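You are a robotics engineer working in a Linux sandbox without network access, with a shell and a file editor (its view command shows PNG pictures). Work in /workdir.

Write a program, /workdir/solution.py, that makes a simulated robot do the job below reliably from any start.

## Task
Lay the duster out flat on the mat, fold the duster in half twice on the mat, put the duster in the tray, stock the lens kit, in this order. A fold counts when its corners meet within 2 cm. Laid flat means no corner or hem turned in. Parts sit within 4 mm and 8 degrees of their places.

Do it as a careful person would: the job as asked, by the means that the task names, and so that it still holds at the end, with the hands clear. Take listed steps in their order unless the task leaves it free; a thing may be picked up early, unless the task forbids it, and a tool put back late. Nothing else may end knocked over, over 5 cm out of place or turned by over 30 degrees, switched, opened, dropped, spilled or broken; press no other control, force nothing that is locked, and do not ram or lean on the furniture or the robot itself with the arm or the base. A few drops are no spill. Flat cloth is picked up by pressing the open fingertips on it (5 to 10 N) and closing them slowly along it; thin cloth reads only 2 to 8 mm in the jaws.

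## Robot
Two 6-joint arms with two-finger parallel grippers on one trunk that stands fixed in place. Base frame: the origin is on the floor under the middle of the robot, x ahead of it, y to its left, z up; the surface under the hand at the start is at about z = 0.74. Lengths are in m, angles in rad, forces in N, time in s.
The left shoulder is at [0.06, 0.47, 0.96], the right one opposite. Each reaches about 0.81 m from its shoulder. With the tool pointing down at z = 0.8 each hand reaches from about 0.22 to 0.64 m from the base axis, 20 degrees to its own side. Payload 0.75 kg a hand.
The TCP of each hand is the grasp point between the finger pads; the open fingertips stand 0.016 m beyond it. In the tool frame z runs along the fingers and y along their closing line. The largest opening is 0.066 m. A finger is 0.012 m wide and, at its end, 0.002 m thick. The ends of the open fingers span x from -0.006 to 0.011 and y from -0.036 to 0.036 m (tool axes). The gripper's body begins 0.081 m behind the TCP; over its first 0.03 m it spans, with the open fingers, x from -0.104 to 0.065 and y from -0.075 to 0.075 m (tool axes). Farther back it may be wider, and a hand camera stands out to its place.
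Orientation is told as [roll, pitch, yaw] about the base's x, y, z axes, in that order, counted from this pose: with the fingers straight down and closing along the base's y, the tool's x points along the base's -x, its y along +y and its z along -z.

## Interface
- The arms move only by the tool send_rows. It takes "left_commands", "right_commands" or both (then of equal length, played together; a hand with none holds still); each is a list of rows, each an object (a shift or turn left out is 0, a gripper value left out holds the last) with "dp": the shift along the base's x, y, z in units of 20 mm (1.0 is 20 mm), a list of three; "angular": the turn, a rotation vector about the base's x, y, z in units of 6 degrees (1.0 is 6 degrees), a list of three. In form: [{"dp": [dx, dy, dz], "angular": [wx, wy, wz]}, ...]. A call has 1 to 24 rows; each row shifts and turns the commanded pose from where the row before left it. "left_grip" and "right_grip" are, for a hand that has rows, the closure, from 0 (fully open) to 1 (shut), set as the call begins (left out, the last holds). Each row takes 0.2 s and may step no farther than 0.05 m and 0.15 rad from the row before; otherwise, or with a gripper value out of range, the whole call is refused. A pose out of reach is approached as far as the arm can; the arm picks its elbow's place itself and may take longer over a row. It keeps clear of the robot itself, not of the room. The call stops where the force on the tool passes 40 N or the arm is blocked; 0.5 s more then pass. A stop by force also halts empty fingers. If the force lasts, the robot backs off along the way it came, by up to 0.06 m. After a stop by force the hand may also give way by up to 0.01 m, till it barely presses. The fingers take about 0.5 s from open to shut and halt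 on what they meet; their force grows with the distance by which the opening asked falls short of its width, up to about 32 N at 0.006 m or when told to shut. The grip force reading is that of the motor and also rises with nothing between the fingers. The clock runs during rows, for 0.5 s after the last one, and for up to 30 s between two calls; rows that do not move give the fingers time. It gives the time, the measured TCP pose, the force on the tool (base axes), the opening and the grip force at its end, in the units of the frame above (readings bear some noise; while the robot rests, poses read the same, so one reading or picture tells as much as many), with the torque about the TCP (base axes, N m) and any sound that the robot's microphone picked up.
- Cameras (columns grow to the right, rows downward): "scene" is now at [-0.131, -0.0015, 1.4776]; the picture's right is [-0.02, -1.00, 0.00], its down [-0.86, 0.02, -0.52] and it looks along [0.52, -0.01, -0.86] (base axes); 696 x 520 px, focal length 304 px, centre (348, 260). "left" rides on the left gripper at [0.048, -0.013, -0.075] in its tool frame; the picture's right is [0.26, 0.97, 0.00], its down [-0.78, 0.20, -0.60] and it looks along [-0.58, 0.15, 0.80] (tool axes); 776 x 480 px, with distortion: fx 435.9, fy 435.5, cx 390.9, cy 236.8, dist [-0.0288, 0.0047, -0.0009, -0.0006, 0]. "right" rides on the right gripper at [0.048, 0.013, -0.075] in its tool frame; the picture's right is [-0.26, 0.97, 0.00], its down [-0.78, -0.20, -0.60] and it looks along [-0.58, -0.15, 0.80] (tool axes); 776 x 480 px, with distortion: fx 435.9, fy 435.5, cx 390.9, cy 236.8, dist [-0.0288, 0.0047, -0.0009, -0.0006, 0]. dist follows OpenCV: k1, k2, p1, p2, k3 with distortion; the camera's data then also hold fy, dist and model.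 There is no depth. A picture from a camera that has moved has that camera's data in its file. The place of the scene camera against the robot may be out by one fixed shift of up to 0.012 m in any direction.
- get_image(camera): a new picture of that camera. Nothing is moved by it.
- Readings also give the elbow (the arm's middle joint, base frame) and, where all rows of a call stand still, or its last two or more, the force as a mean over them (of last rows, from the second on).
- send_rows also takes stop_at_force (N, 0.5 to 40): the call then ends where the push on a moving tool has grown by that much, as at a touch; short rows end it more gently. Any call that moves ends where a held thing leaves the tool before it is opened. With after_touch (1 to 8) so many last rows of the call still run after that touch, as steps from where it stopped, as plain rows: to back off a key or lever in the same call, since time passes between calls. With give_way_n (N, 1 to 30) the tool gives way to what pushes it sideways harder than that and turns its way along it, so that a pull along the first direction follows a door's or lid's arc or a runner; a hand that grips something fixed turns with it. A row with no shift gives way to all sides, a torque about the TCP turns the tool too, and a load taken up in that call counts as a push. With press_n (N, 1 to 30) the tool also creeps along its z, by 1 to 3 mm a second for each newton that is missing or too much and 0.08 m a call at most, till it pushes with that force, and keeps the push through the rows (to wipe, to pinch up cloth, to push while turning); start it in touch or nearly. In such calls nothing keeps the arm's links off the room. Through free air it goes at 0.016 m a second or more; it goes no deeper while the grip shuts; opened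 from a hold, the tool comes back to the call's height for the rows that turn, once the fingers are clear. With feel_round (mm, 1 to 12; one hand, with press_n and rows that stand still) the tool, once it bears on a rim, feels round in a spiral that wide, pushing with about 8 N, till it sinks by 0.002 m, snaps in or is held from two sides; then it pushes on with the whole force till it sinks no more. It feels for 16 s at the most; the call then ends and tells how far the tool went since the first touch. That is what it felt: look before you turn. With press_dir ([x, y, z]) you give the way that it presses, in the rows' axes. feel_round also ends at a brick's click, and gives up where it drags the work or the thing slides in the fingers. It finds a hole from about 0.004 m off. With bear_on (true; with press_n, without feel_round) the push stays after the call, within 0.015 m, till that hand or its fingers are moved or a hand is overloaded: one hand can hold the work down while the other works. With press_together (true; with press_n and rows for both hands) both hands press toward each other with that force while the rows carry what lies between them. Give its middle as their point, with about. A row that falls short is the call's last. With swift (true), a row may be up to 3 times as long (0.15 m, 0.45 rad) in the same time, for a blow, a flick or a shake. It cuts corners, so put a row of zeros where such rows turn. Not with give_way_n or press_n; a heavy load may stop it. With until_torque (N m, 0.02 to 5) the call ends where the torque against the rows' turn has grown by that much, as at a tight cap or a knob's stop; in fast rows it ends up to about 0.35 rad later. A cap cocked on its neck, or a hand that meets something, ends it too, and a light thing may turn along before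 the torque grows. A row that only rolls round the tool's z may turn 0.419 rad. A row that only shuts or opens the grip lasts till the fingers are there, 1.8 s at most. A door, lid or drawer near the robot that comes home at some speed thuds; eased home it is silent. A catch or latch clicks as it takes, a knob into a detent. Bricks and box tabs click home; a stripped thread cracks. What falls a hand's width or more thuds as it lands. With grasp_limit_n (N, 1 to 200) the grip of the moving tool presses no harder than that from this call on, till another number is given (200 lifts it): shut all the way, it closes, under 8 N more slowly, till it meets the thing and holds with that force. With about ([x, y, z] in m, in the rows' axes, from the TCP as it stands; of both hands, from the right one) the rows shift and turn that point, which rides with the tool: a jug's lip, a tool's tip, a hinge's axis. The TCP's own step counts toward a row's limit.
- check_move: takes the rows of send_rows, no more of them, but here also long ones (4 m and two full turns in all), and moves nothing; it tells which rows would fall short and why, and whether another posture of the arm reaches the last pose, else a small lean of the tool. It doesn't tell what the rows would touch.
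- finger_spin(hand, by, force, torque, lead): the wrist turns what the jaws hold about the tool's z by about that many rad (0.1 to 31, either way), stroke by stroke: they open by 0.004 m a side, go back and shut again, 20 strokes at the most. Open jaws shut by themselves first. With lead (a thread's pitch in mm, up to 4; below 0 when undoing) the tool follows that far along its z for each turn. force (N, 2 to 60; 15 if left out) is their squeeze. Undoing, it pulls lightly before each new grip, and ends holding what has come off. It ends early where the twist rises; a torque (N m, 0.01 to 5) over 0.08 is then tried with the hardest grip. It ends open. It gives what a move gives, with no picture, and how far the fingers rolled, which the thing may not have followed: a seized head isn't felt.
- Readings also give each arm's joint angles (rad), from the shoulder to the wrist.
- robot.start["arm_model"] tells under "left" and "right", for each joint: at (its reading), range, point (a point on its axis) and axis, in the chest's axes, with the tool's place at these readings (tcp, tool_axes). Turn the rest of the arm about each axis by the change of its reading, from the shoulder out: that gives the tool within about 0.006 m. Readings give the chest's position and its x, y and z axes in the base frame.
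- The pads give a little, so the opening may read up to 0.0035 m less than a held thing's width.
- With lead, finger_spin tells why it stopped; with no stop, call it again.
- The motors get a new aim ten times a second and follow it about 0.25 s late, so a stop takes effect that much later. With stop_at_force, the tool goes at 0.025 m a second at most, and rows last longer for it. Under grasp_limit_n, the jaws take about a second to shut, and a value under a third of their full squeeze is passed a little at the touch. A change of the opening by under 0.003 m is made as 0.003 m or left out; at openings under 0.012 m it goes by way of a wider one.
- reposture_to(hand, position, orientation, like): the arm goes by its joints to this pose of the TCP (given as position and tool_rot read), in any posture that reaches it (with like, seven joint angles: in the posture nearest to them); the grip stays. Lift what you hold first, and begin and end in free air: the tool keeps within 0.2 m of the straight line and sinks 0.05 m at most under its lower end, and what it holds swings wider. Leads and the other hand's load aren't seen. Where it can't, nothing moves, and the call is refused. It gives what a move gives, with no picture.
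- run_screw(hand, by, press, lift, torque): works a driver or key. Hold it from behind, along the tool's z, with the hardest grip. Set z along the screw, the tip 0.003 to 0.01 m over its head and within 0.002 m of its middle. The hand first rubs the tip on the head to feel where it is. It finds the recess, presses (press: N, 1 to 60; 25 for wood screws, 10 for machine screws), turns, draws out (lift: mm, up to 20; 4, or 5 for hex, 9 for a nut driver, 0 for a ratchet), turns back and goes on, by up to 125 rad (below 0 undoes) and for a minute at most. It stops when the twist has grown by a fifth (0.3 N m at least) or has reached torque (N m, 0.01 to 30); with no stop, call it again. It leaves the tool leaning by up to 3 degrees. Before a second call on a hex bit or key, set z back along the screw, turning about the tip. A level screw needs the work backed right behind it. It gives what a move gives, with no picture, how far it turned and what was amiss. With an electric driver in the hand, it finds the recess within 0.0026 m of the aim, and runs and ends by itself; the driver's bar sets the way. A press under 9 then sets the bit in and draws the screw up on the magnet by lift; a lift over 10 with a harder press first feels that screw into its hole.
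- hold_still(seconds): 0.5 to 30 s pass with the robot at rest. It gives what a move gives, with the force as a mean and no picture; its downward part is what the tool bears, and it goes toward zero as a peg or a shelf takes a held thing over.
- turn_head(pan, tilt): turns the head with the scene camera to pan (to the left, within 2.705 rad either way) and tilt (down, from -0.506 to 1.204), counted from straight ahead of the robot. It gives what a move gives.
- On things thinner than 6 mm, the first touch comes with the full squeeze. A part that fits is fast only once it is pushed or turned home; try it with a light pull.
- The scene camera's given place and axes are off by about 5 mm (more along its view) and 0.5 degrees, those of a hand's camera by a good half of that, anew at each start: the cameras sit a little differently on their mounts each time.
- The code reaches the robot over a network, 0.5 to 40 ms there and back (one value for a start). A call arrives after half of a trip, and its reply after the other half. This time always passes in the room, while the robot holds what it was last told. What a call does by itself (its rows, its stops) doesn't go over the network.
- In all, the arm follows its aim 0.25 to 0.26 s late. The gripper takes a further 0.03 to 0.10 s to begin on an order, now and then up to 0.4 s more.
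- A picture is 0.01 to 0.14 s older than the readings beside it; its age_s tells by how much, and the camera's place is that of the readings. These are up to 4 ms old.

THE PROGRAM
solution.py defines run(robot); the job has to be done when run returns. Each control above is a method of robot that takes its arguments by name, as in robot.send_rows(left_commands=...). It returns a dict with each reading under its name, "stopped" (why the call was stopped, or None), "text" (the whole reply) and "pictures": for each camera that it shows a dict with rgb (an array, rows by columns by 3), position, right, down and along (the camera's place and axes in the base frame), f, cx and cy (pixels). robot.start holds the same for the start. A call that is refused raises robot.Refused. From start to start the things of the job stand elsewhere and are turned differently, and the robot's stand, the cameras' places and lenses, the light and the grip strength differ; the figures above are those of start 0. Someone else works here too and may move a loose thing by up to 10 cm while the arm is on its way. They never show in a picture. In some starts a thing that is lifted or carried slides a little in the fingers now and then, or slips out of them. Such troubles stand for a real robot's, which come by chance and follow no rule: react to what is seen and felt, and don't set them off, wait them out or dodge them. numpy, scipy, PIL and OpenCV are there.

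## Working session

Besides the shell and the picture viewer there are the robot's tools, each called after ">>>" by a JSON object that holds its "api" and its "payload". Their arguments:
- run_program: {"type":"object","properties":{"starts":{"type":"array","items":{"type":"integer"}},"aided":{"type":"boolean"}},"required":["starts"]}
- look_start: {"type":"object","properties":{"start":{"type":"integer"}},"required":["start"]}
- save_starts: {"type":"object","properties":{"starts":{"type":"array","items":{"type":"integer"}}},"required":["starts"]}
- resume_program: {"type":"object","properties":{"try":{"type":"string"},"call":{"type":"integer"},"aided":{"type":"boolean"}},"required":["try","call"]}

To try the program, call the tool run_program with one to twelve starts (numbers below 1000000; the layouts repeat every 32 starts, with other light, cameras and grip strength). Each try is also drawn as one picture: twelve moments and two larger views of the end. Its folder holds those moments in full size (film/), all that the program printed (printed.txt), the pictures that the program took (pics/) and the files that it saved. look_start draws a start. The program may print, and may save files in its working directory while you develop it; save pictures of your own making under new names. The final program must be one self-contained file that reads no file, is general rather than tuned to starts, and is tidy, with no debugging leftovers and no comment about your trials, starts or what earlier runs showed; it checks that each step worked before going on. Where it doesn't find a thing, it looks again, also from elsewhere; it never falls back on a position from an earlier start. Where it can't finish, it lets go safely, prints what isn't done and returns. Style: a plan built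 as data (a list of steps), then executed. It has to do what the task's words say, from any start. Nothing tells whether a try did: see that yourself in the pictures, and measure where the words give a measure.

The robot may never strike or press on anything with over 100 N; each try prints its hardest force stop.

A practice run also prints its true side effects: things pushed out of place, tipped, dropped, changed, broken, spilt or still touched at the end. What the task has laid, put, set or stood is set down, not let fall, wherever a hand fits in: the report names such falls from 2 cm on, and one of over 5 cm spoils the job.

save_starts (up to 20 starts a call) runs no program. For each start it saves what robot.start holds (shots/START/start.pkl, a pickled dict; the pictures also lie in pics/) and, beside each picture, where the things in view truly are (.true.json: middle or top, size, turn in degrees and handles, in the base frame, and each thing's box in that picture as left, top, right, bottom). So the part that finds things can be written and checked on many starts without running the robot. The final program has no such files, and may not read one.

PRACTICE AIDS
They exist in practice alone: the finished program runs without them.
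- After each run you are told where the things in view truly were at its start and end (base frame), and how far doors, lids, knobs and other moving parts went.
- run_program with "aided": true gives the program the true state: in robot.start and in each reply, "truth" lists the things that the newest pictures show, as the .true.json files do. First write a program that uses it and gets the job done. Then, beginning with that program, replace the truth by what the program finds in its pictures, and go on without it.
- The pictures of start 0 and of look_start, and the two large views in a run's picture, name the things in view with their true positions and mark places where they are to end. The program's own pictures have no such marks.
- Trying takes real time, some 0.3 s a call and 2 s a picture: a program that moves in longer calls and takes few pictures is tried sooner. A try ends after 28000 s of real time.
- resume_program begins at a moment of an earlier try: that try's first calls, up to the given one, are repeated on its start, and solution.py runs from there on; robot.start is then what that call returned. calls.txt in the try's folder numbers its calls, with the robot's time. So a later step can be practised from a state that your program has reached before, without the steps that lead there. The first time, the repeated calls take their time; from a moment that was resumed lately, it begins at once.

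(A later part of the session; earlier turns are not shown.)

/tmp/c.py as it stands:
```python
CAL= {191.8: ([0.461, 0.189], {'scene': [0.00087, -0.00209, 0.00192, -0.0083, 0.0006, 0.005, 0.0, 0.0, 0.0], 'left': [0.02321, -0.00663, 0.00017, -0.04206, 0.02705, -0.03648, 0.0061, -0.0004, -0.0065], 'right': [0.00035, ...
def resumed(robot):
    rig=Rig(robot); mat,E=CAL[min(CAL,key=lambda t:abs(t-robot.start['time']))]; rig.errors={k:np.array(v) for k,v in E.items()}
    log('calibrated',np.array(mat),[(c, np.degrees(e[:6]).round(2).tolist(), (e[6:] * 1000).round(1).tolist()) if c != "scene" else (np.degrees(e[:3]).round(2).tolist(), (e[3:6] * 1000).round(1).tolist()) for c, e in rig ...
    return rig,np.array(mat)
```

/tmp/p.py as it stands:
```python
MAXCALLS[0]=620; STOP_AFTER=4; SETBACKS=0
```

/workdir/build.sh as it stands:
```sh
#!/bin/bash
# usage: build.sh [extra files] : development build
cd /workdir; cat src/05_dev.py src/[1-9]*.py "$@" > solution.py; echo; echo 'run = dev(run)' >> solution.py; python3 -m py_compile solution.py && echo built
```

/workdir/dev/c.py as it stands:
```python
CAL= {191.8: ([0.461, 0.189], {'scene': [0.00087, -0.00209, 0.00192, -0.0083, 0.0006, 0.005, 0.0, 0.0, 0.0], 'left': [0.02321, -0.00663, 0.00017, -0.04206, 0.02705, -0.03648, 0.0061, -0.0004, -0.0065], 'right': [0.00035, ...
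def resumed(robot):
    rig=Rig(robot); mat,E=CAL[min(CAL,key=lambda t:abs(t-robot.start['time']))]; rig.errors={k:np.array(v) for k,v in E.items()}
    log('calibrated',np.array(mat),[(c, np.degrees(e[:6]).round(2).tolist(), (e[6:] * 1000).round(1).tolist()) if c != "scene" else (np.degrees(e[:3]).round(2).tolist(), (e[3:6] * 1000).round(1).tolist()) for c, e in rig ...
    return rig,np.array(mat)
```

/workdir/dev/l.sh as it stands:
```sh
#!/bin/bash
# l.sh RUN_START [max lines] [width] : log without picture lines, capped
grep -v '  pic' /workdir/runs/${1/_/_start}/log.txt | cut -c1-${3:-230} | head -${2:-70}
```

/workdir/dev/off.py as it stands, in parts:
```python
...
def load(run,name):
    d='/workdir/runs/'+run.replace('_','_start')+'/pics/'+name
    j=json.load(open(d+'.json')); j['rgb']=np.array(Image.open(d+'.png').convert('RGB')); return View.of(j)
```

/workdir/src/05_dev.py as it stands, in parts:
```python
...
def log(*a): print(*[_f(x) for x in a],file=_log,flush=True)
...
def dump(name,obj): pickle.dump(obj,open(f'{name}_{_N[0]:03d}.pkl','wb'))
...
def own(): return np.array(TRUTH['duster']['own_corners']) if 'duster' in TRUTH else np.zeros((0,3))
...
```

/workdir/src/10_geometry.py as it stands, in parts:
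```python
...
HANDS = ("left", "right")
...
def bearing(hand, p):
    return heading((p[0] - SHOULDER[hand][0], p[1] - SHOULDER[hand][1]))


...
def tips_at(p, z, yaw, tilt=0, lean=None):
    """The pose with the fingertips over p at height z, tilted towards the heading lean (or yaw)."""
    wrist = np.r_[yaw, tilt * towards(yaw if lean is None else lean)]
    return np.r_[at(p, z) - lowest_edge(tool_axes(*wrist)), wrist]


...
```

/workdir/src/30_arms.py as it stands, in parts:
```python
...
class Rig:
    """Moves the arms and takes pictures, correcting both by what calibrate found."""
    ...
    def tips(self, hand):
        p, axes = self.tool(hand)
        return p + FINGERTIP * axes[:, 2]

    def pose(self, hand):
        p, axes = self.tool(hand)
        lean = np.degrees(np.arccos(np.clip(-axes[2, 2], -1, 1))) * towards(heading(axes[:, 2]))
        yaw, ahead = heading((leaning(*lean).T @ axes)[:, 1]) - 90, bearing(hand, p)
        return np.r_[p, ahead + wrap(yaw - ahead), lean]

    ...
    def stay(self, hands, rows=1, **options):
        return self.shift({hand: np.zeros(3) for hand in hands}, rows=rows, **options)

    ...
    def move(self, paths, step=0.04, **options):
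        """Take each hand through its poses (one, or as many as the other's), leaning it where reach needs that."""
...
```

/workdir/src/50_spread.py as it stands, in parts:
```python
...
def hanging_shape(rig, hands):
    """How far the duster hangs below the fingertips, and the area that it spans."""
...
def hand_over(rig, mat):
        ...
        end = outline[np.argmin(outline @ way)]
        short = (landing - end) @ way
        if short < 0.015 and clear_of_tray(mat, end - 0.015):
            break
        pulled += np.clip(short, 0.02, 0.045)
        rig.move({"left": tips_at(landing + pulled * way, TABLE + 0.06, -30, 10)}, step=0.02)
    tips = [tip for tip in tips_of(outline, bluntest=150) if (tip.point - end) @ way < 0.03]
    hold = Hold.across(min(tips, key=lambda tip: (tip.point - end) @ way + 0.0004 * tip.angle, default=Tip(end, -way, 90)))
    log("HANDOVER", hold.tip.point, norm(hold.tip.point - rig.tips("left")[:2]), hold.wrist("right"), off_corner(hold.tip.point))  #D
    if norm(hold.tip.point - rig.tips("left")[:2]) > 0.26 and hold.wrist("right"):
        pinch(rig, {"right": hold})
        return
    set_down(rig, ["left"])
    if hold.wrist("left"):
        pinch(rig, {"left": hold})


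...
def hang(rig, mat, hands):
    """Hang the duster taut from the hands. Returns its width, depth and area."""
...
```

View /workdir/pics/a.png

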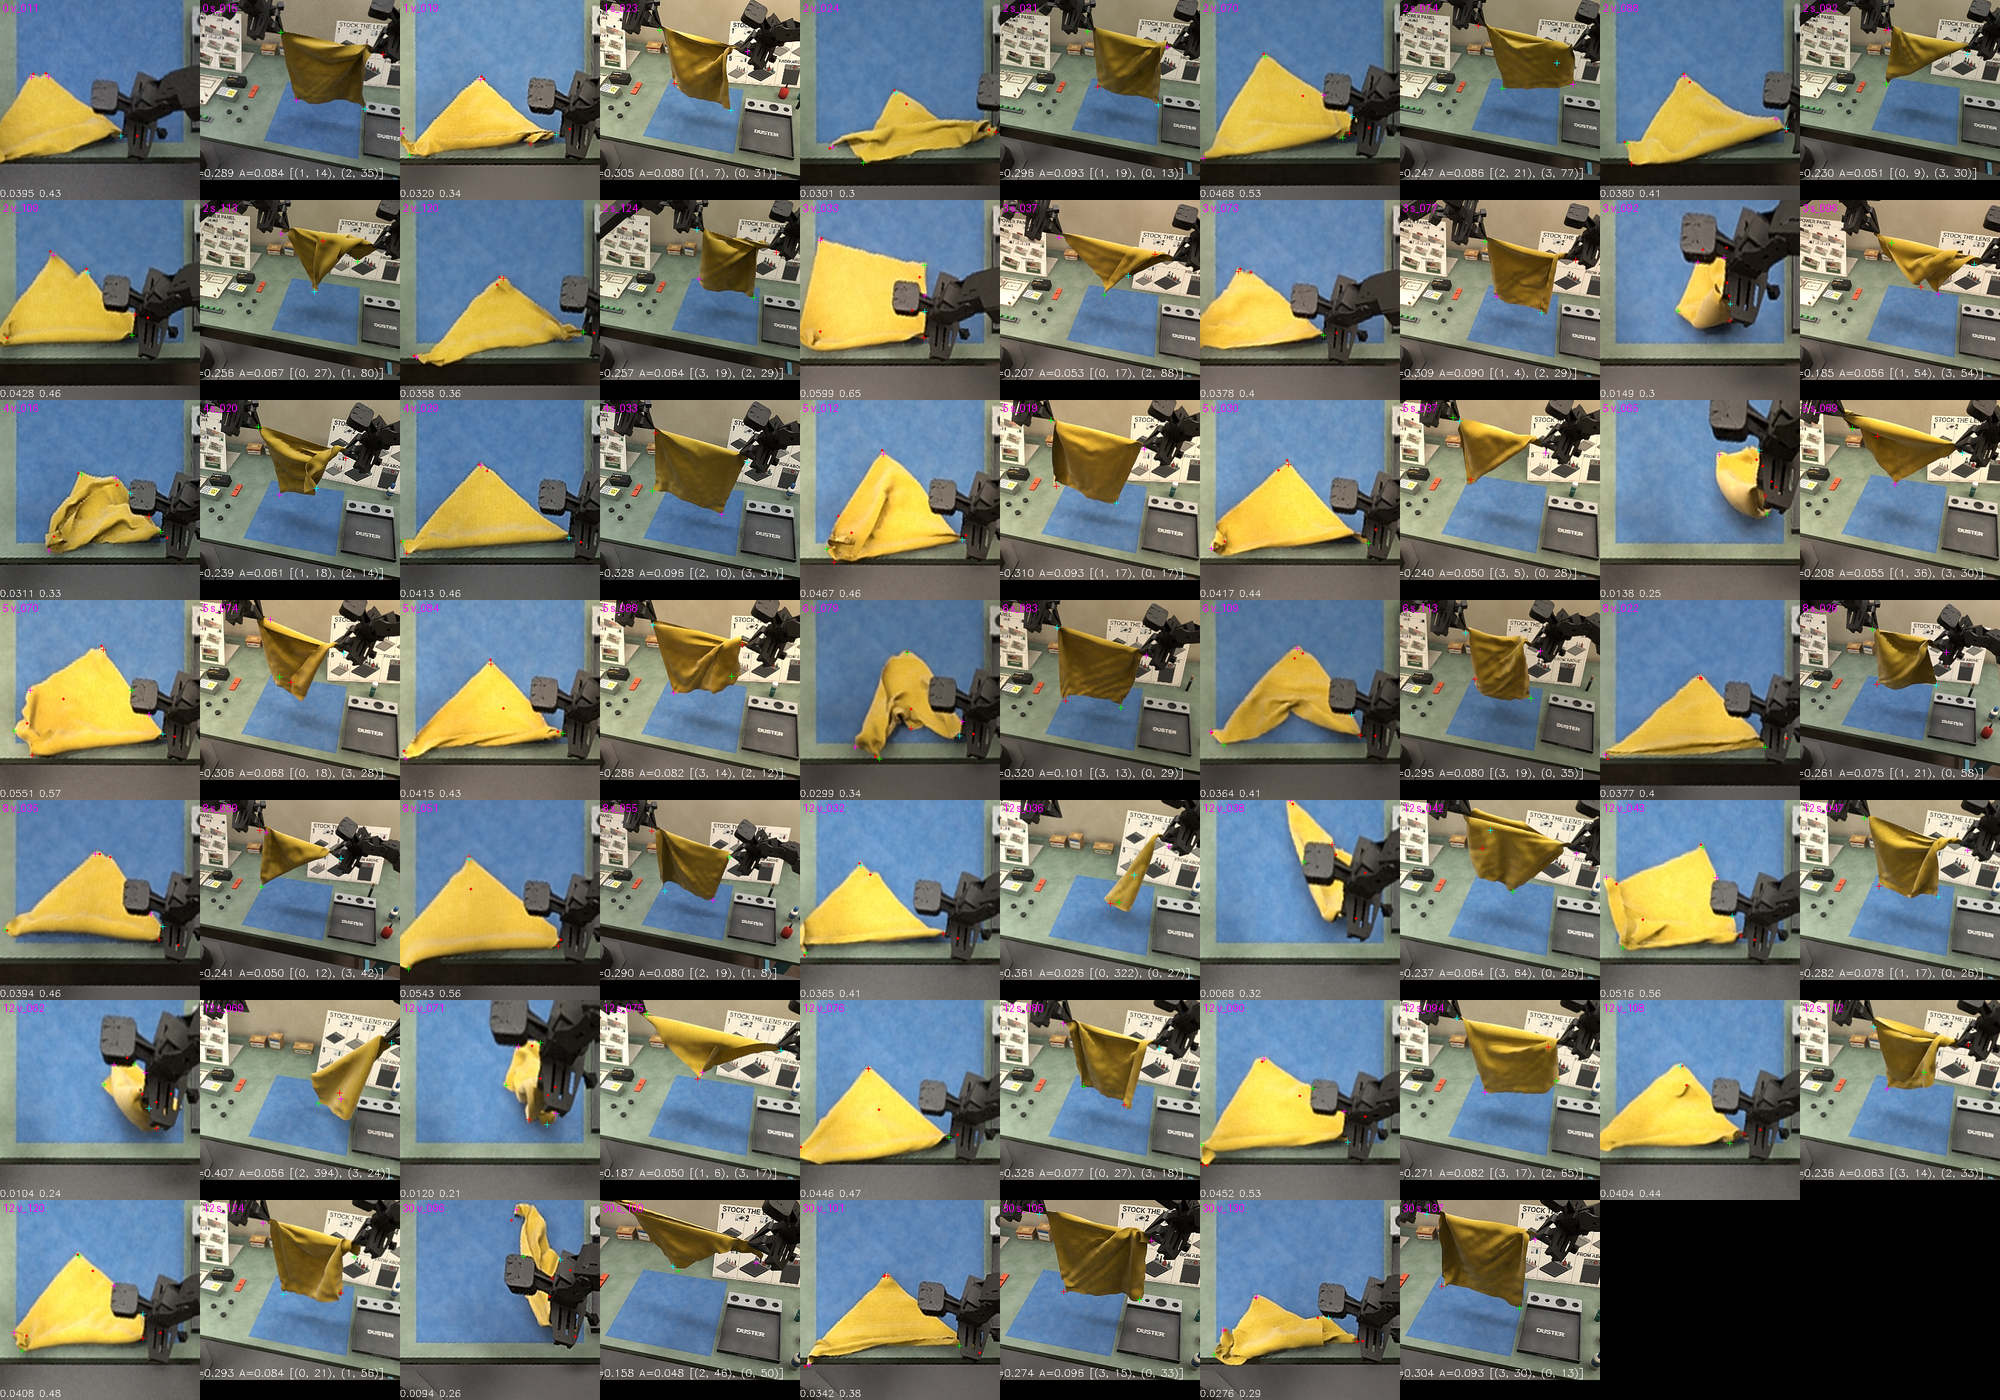

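```bash
cd /workdir && for s in 1 12 3 5; do grep -E "^ROUND|pic s_.*\), \(" runs/067_start$s/log.txt | grep -B1 -E "s_(023|047|077|088|074) " | cut -c1-100; done
cat > dev/cal.py <<'EOF'
import sys,pickle
mat,E=pickle.load(open(f'/workdir/runs/{sys.argv[1].replace("_","_start")}/cal.pkl','rb'))
print(f"""def resumed(robot):
    rig=Rig(robot); mat=np.array({mat.tolist()}); rig.errors={{k:np.array(v) for k,v in {({k:v.tolist() for k,v in E.items()})}.items()}}
    pickle.dump((mat,rig.errors),open('cal.pkl','wb')); return rig,mat
""")
EOF
cat > dev/w1.py <<'EOF'
def run(robot):
    rig,mat=resumed(robot)
    width,depth,area=hang(rig,mat,HANDS)
    P={h:rig.tips(h) for h in HANDS}; L=rig.pose('left')
    def go(name,ry,rt,rl,ly=85,lt=35,ll=None,dl=(0,0,0),dr=(0,0,0)):
        rig.move({'right':tips_at(P['right'][:2]+dr[:2]+[0,0.005],P['right'][2]+dr[2],ry,rt,rl),'left':tips_at(P['left'][:2]+dl[:2]-[0,0.005],P['left'][2]+dl[2],ly,lt,bearing('left',P['left']) if ll is None else ll)})
        rig.stay(HANDS,rows=3); d,a=hanging_shape(rig,HANDS); log('TRY',name,a,rig.pose('right')[3:].round(),((own()-rig.tips('right'))*1000).round().astype(int).tolist())
    go('135',135,40,50); go('135,45',135,40,50,45); go('135 fwd',135,70,15,45,70,-15); go('45',45,40,50); go('10',10,40,50); go('85',85,40,50)
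    go('steep',85,40,50,dl=(0,-0.13,-0.22),dr=(0,0,0.03)); go('85',85,40,50)
EOF
python3 dev/cal.py 067_1 > /tmp/c.py; echo "MAXCALLS[0]=100; STOP_AFTER=4; SETBACKS=0" > /tmp/p.py; ./build.sh /tmp/c.py /tmp/p.py dev/w1.py
```

```text
ROUND 138.1 111 ['left', 'right'] True
  pic s_023 D=0.305 A=0.080 [(1, 7), (0, 31)] rt 465
ROUND 311.1 224 ['left', 'right'] True
  pic s_047 D=0.282 A=0.078 [(1, 17), (0, 26)] rt 907
ROUND 479.9 362 ['left', 'right'] True
  pic s_077 D=0.309 A=0.090 [(1, 4), (2, 29)] rt 1202
ROUND 470.6 338 ['left', 'right'] True
  pic s_074 D=0.306 A=0.068 [(0, 18), (3, 28)] rt 1274
--
ROUND 569.9 402 ['left', 'right'] True
  pic s_088 D=0.286 A=0.082 [(3, 14), (2, 12)] rt 1526

built
```

>>> {"api": "resume_program", "payload": {"try": "067_start12", "call": 224, "aided": true}}

```text
start 12: the program ran to its end; ended at 349 s after 28 calls; force stops 0; side effects: lens cloth is still touched; picture: runs/068_start12/film.png
truly, at the start (base frame, m): duster middle [0.391, 0.083, 0.762], its own corners [[0.373, 0.175, 0.741], [0.422, 0.103, 0.742], [0.36, -0.069, 0.741], [0.452, 0.092, 0.741]], 22% lying open; mat top [0.463, 0.139, 0.741], turned -90.0 degrees; tray top [0.403, -0.186, 0.744], turned -90.0 degrees; lens spray bottle middle [0.618, -0.238, 0.788], turned -127.0 degrees; lens brush middle [0.716, -0.339, 0.79], turned -85.0 degrees; air blower middle [0.48, -0.356, 0.79], turned 139.0 degrees; swab tube middle [0.376, -0.4, 0.78], turned -12.0 degrees; tray middle [0.435, -0.186, 0.752], turned -90.0 degrees
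truly, at the end (base frame, m): duster middle [0.414, 0.166, 1.044], its own corners [[0.402, 0.017, 1.139], [0.435, 0.304, 1.169], [0.431, 0.304, 0.887], [0.384, 0.048, 0.95]], 12% lying open; mat top [0.463, 0.139, 0.741], turned -90.0 degrees; tray top [0.403, -0.186, 0.744], turned -90.0 degrees; lens spray bottle middle [0.618, -0.238, 0.788], turned -127.0 degrees; lens brush middle [0.716, -0.339, 0.79], turned -85.0 degrees; air blower middle [0.48, -0.356, 0.79], turned 139.0 degrees; swab tube middle [0.376, -0.4, 0.78], turned -12.0 degrees
```

```bash
cd /workdir; dev/l.sh 068_12 400 200 | grep -E 'TRY|Err|Refus'; python3 dev/m.py 068_12 5 380 s
```

```text
TRY 135 0.0638 [135.0, 28.0, 36.0] [[10, -21, 2], [24, 273, 45], [57, 280, -235], [-46, 35, -189]]
TRY 135,45 0.0594 [136.0, 29.0, 35.0] [[10, -21, 3], [35, 272, 57], [73, 282, -227], [-45, 41, -189]]
TRY 135 fwd 0.0693 [136.0, 68.0, 20.0] [[-4, -19, 11], [23, 277, 53], [-2, 306, -229], [-26, 44, -204]]
TRY 45 0.0664 [45.0, 29.0, 35.0] [[-20, -12, -10], [14, 264, 56], [29, 286, -223], [-21, 24, -185]]
TRY 10 0.0667 [10.0, 31.0, 36.0] [[-26, 0, -5], [14, 269, 47], [22, 264, -236], [-16, 12, -171]]
TRY 85 0.0675 [85.0, 27.0, 38.0] [[-7, -21, -10], [24, 270, 36], [38, 274, -246], [-30, 20, -192]]
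TRY steep 0.031 [86.0, 32.0, 40.0] [[-7, -20, -11], [10, 131, -193], [-57, 6, -371], [-19, 79, -217]]
TRY 85 0.0723 [85.0, 32.0, 38.0] [[-7, -21, -11], [26, 266, 19], [22, 266, -263], [-25, 10, -200]]
(1900, 760)
```

View /workdir/pics/a.png

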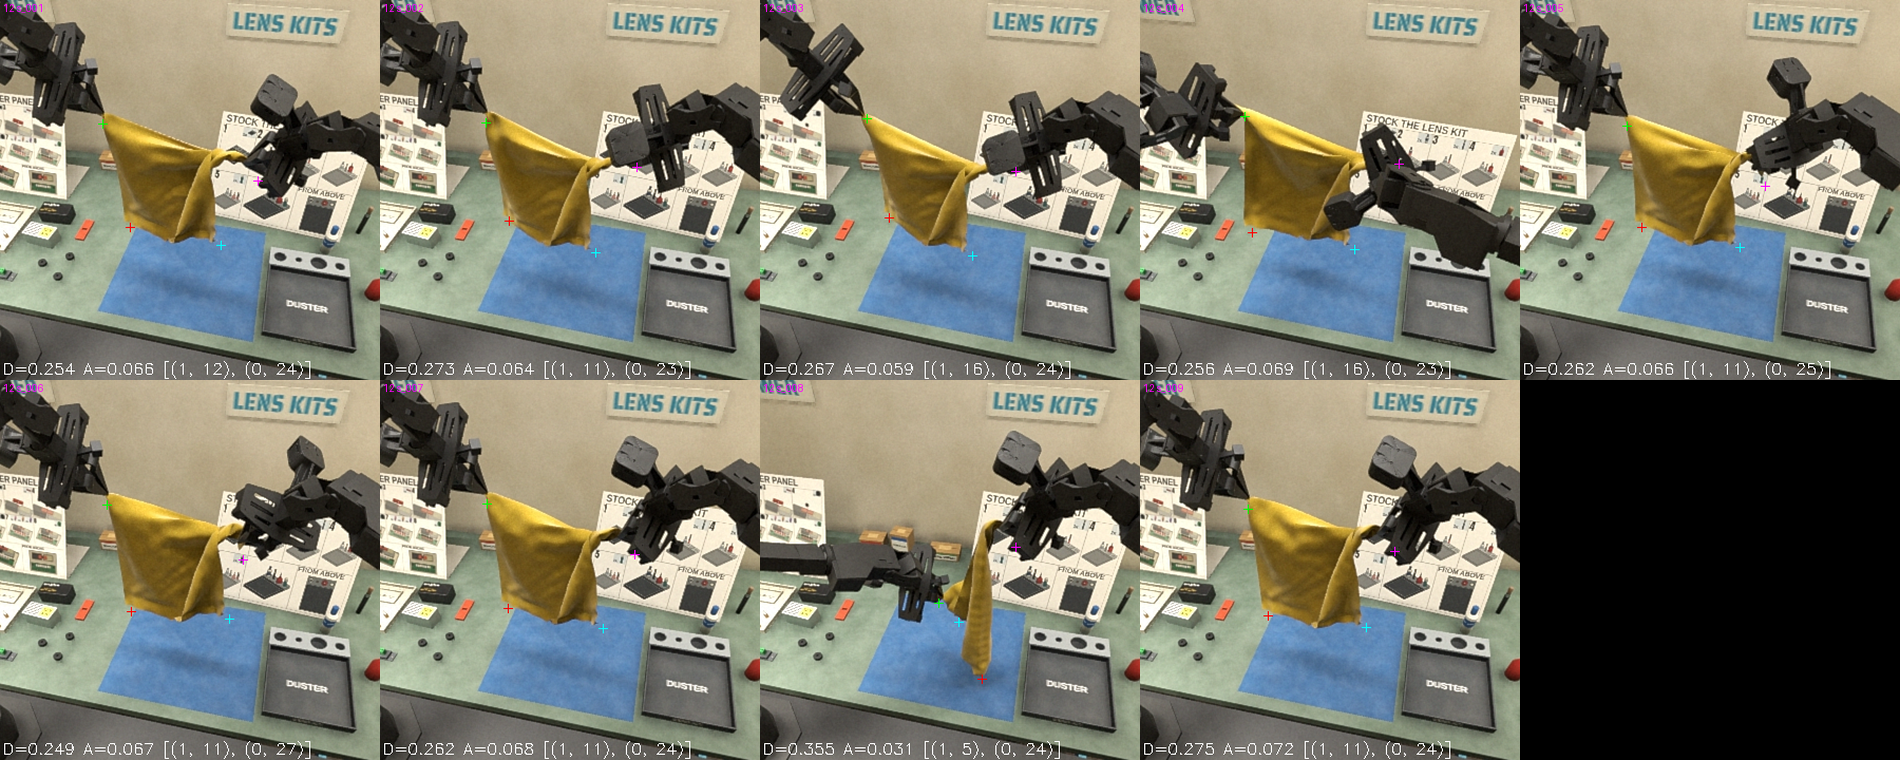

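```bash
cd /workdir && for s in 6 30 3; do echo "--- $s"; grep -E "^HANDOVER|pic s_.*\[\([0-9], [0-9]+\)\]|^PINCH|TROUBLE" runs/067_start$s/log.txt | head -44 | sed -E 's/  pic s_[0-9]+ (D=[0-9.]+) A=[0-9.]+ \[\([0-9], ([0-9]+)\)\].*/\n\1 off\2/; s/HANDOVER/HO/; s/PINCH (l|r)[a-z]+ [0-9.]+ \[[^]]*\]/P\1/' | tr '\n' ' ' | sed 's/ D=/\nD=/g' | cut -c1-170; echo; done; python3 dev/m.py 067_6 10 190 v,s 0 75
```

```text
--- 6
Pl 0.002 [2, 34] 
D=0.445 off34 HO [0.282, 0.208] 0.3335 None [0, 13] Pl 0.0024 [0, 19] 
D=0.298 off17 HO [0.352, 0.043] 0.3127 [5.4369, 41.394, 12] [2, 24] Pr 0.0024 [2, 34] Pl 0.0024 [0, 39] 
D=0.156 off75 HO [0.313, 0.091] 0.0325 [8.7122, 40.8236, 21] [0, 36] Pl 0.0031 [0, 60] 
D=0.183 off60 HO [0.288, 0.139] 0.1296 [13.9111, 37.4787, 36] [3, 21] Pl 0.0017 [3, 26] 
D=0.222 off26 HO [0.313, 0.086] 0.1039 [6.4984, 54.2375, 18] [2, 34] Pl 0.0034 [1, 14] 
D=0.233 off15 HO [0.306, 0.077] 0.195 [6.3907, 46.2516, 15] [2, 8] Pl 0.0024 [2, 19] 
D=0.385 off17 HO [0.344, 0.073] 0.253 [5.4576, 61.7705, 18] [0, 46] Pl 0.0092 [0, 40] 
D=0.357 off98 HO [0.344, 0.074] 0.245 [6.4484, 51.6065, 18] [3, 14] Pl 0.0102 [3, 11] 
D=0.393 off7 HO [0.306, 0.154] 0.2338 [55.35, 39.3862, 42] [0, 28] Pl 0.002 [0, 38] 
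D=0.261 off38 HO [0.337, 0.051] 0.2823 [7.6886, 19.8715, 12] [0, 5] Pr 0.002 [0, 30] Pl 0.0014 [3, 18] Pl 0.002 [2, 29] Pr 0.002 [1, 16] Pl 0.0017 [2, 25] 
D=0.399 off24 HO [0.311, 0.061] 0.3895 [5.7536, 42.4618, 12] [0, 9] Pr 0.0017 [0, 35] Pl 0.0017 [3, 19] Pl 0.002 [2, 22] Pr 0.002 [1, 34] 

--- 30
Pl 0.0027 [0, 31] 
D=0.294 off26 HO [0.304, 0.14] 0.293 [33.3013, 41.9714, 36] [2, 4] Pr 0.0023 [2, 37] Pl 0.002 [0, 41] 
D=0.422 off46 HO [0.304, 0.172] 0.2955 None [2, 12] Pl 0.0023 [2, 22] 
D=0.293 off26 HO [0.325, 0.113] 0.2382 [9.7047, 49.0288, 27] [1, 38] Pl 0.002 [0, 45] 
D=0.387 off50 HO [0.296, 0.189] 0.2584 None [2, 23] Pl 0.0023 [2, 27] 
D=0.296 off29 HO [0.515, 0.031] 0.3695 [43.8627, 61.5499, 42] [0, 43] 
D=0.303 off29 HO [0.445, 0.055] 0.3619 [12.1476, 76.8488, 33] [0, 22] 
D=0.304 off28 HO [0.445, 0.052] 0.3655 [10.7667, 71.8103, 30] [0, 21] 
D=0.311 off28 HO [0.454, 0.052] 0.3659 [13.3502, 79.2369, 36] [0, 22] 
D=0.301 off27 HO [0.464, 0.049] 0.3573 [25.8281, 85.5029, 42] [0, 21] 
D=0.334 off28 HO [0.437, 0.068] 0.3805 [14.6015, 84.8025, 39] [0, 24] 
D=0.348 off27 HO [0.423, 0.085] 0.3798 [12.177, 71.0197, 36] [0, 19] Pr 0.002 [0, 52] 
D=0.312 off50 Pl 0.0027 [2, 44] Pl 0.0016 [3, 15] Pl 0.002 [2, 25] 
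D=0.447 off25 HO [0.34, 0.197] 0.2556 None [0, 53] Pl 0.0027 [1, 68] 
D=0.334 off87 HO [0.312, 0.22] 0.1776 None [2, 7] Pl 0.002 [2, 20] 
D=0.325 off26 HO [0.319, 0.127] 0.3022 [12.2286, 42.5587, 33] [0, 10] Pr 0.0016 [0, 17] Pl 0.0 [3, 52] Pl 0.002 [3, 25] 

--- 3
Pl 0.0016 [3, 24] 
D=0.280 off20 HO [0.303, -0.027] 0.1816 [5.4671, 4.7282, 0] [1, 42] Pl 0.0031 [0, 11] 
D=0.139 off14 HO [0.328, -0.042] 0.1264 [3.4474, 22.1344, 0] [3, 42] Pl 0.0026 [3, 36] 
D=0.219 off46 HO [0.35, -0.065] 0.2282 [0.7811, 46.2564, 0] [1, 10] Pl 0.0014 [1, 27] 
D=0.424 off21 HO [0.298, 0.074] 0.2913 [6.1815, 48.989, 15] [3, 58] Pr 0.0015 [3, 51] Pl 0.002 [0, 20] 
D=0.477 off20 HO [0.294, 0.028] 0.3237 [0.7636, 56.8834, 0] [2, 7] Pr 0.0033 [2, 46] Pl 0.0021 [0, 24] 
D=0.414 off26 HO [0.334, 0.003] 0.2665 [0.0024, 59.8982, 0] [2, 15] Pr 0.0038 [2, 17] Pl 0.0024 [0, 35] 
D=0.402 off35 HO [0.342, -0.061] 0.3513 [2.2143, 32.3945, 0] [2, 9] Pr 0.0018 [2, 32] Pl 0.0015 [1, 5] Pl 0.0 [0, 49] Pr 0.0017 [3, 46] Pl 0.0 [0, 103] Pl 0.0 [0, 67] 
D=0.391 off57 Pl 0.0009 [2, 22] Pl 0.0015 [0, 22] 
D=0.404 off21 HO [0.288, 0.063] 0.26 [8.802, 4.1257, 9] [2, 37] Pr 0.0043 [2, 37] Pl 0.0016 [2, 22] 
D=0.552 off26 HO [0.247, 0.119] 0.4293 [22.8826, 22.9522, 27] [0, 12] 
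D=0.513 off26 HO [0.294, 0.048] 0.2867 [5.7209, 16.0017, 3] [0, 70] Pr 0.0028 [0, 75] Pl 0.0019 [2, 32] 
D=0.370 off31 

(1900, 760)
```

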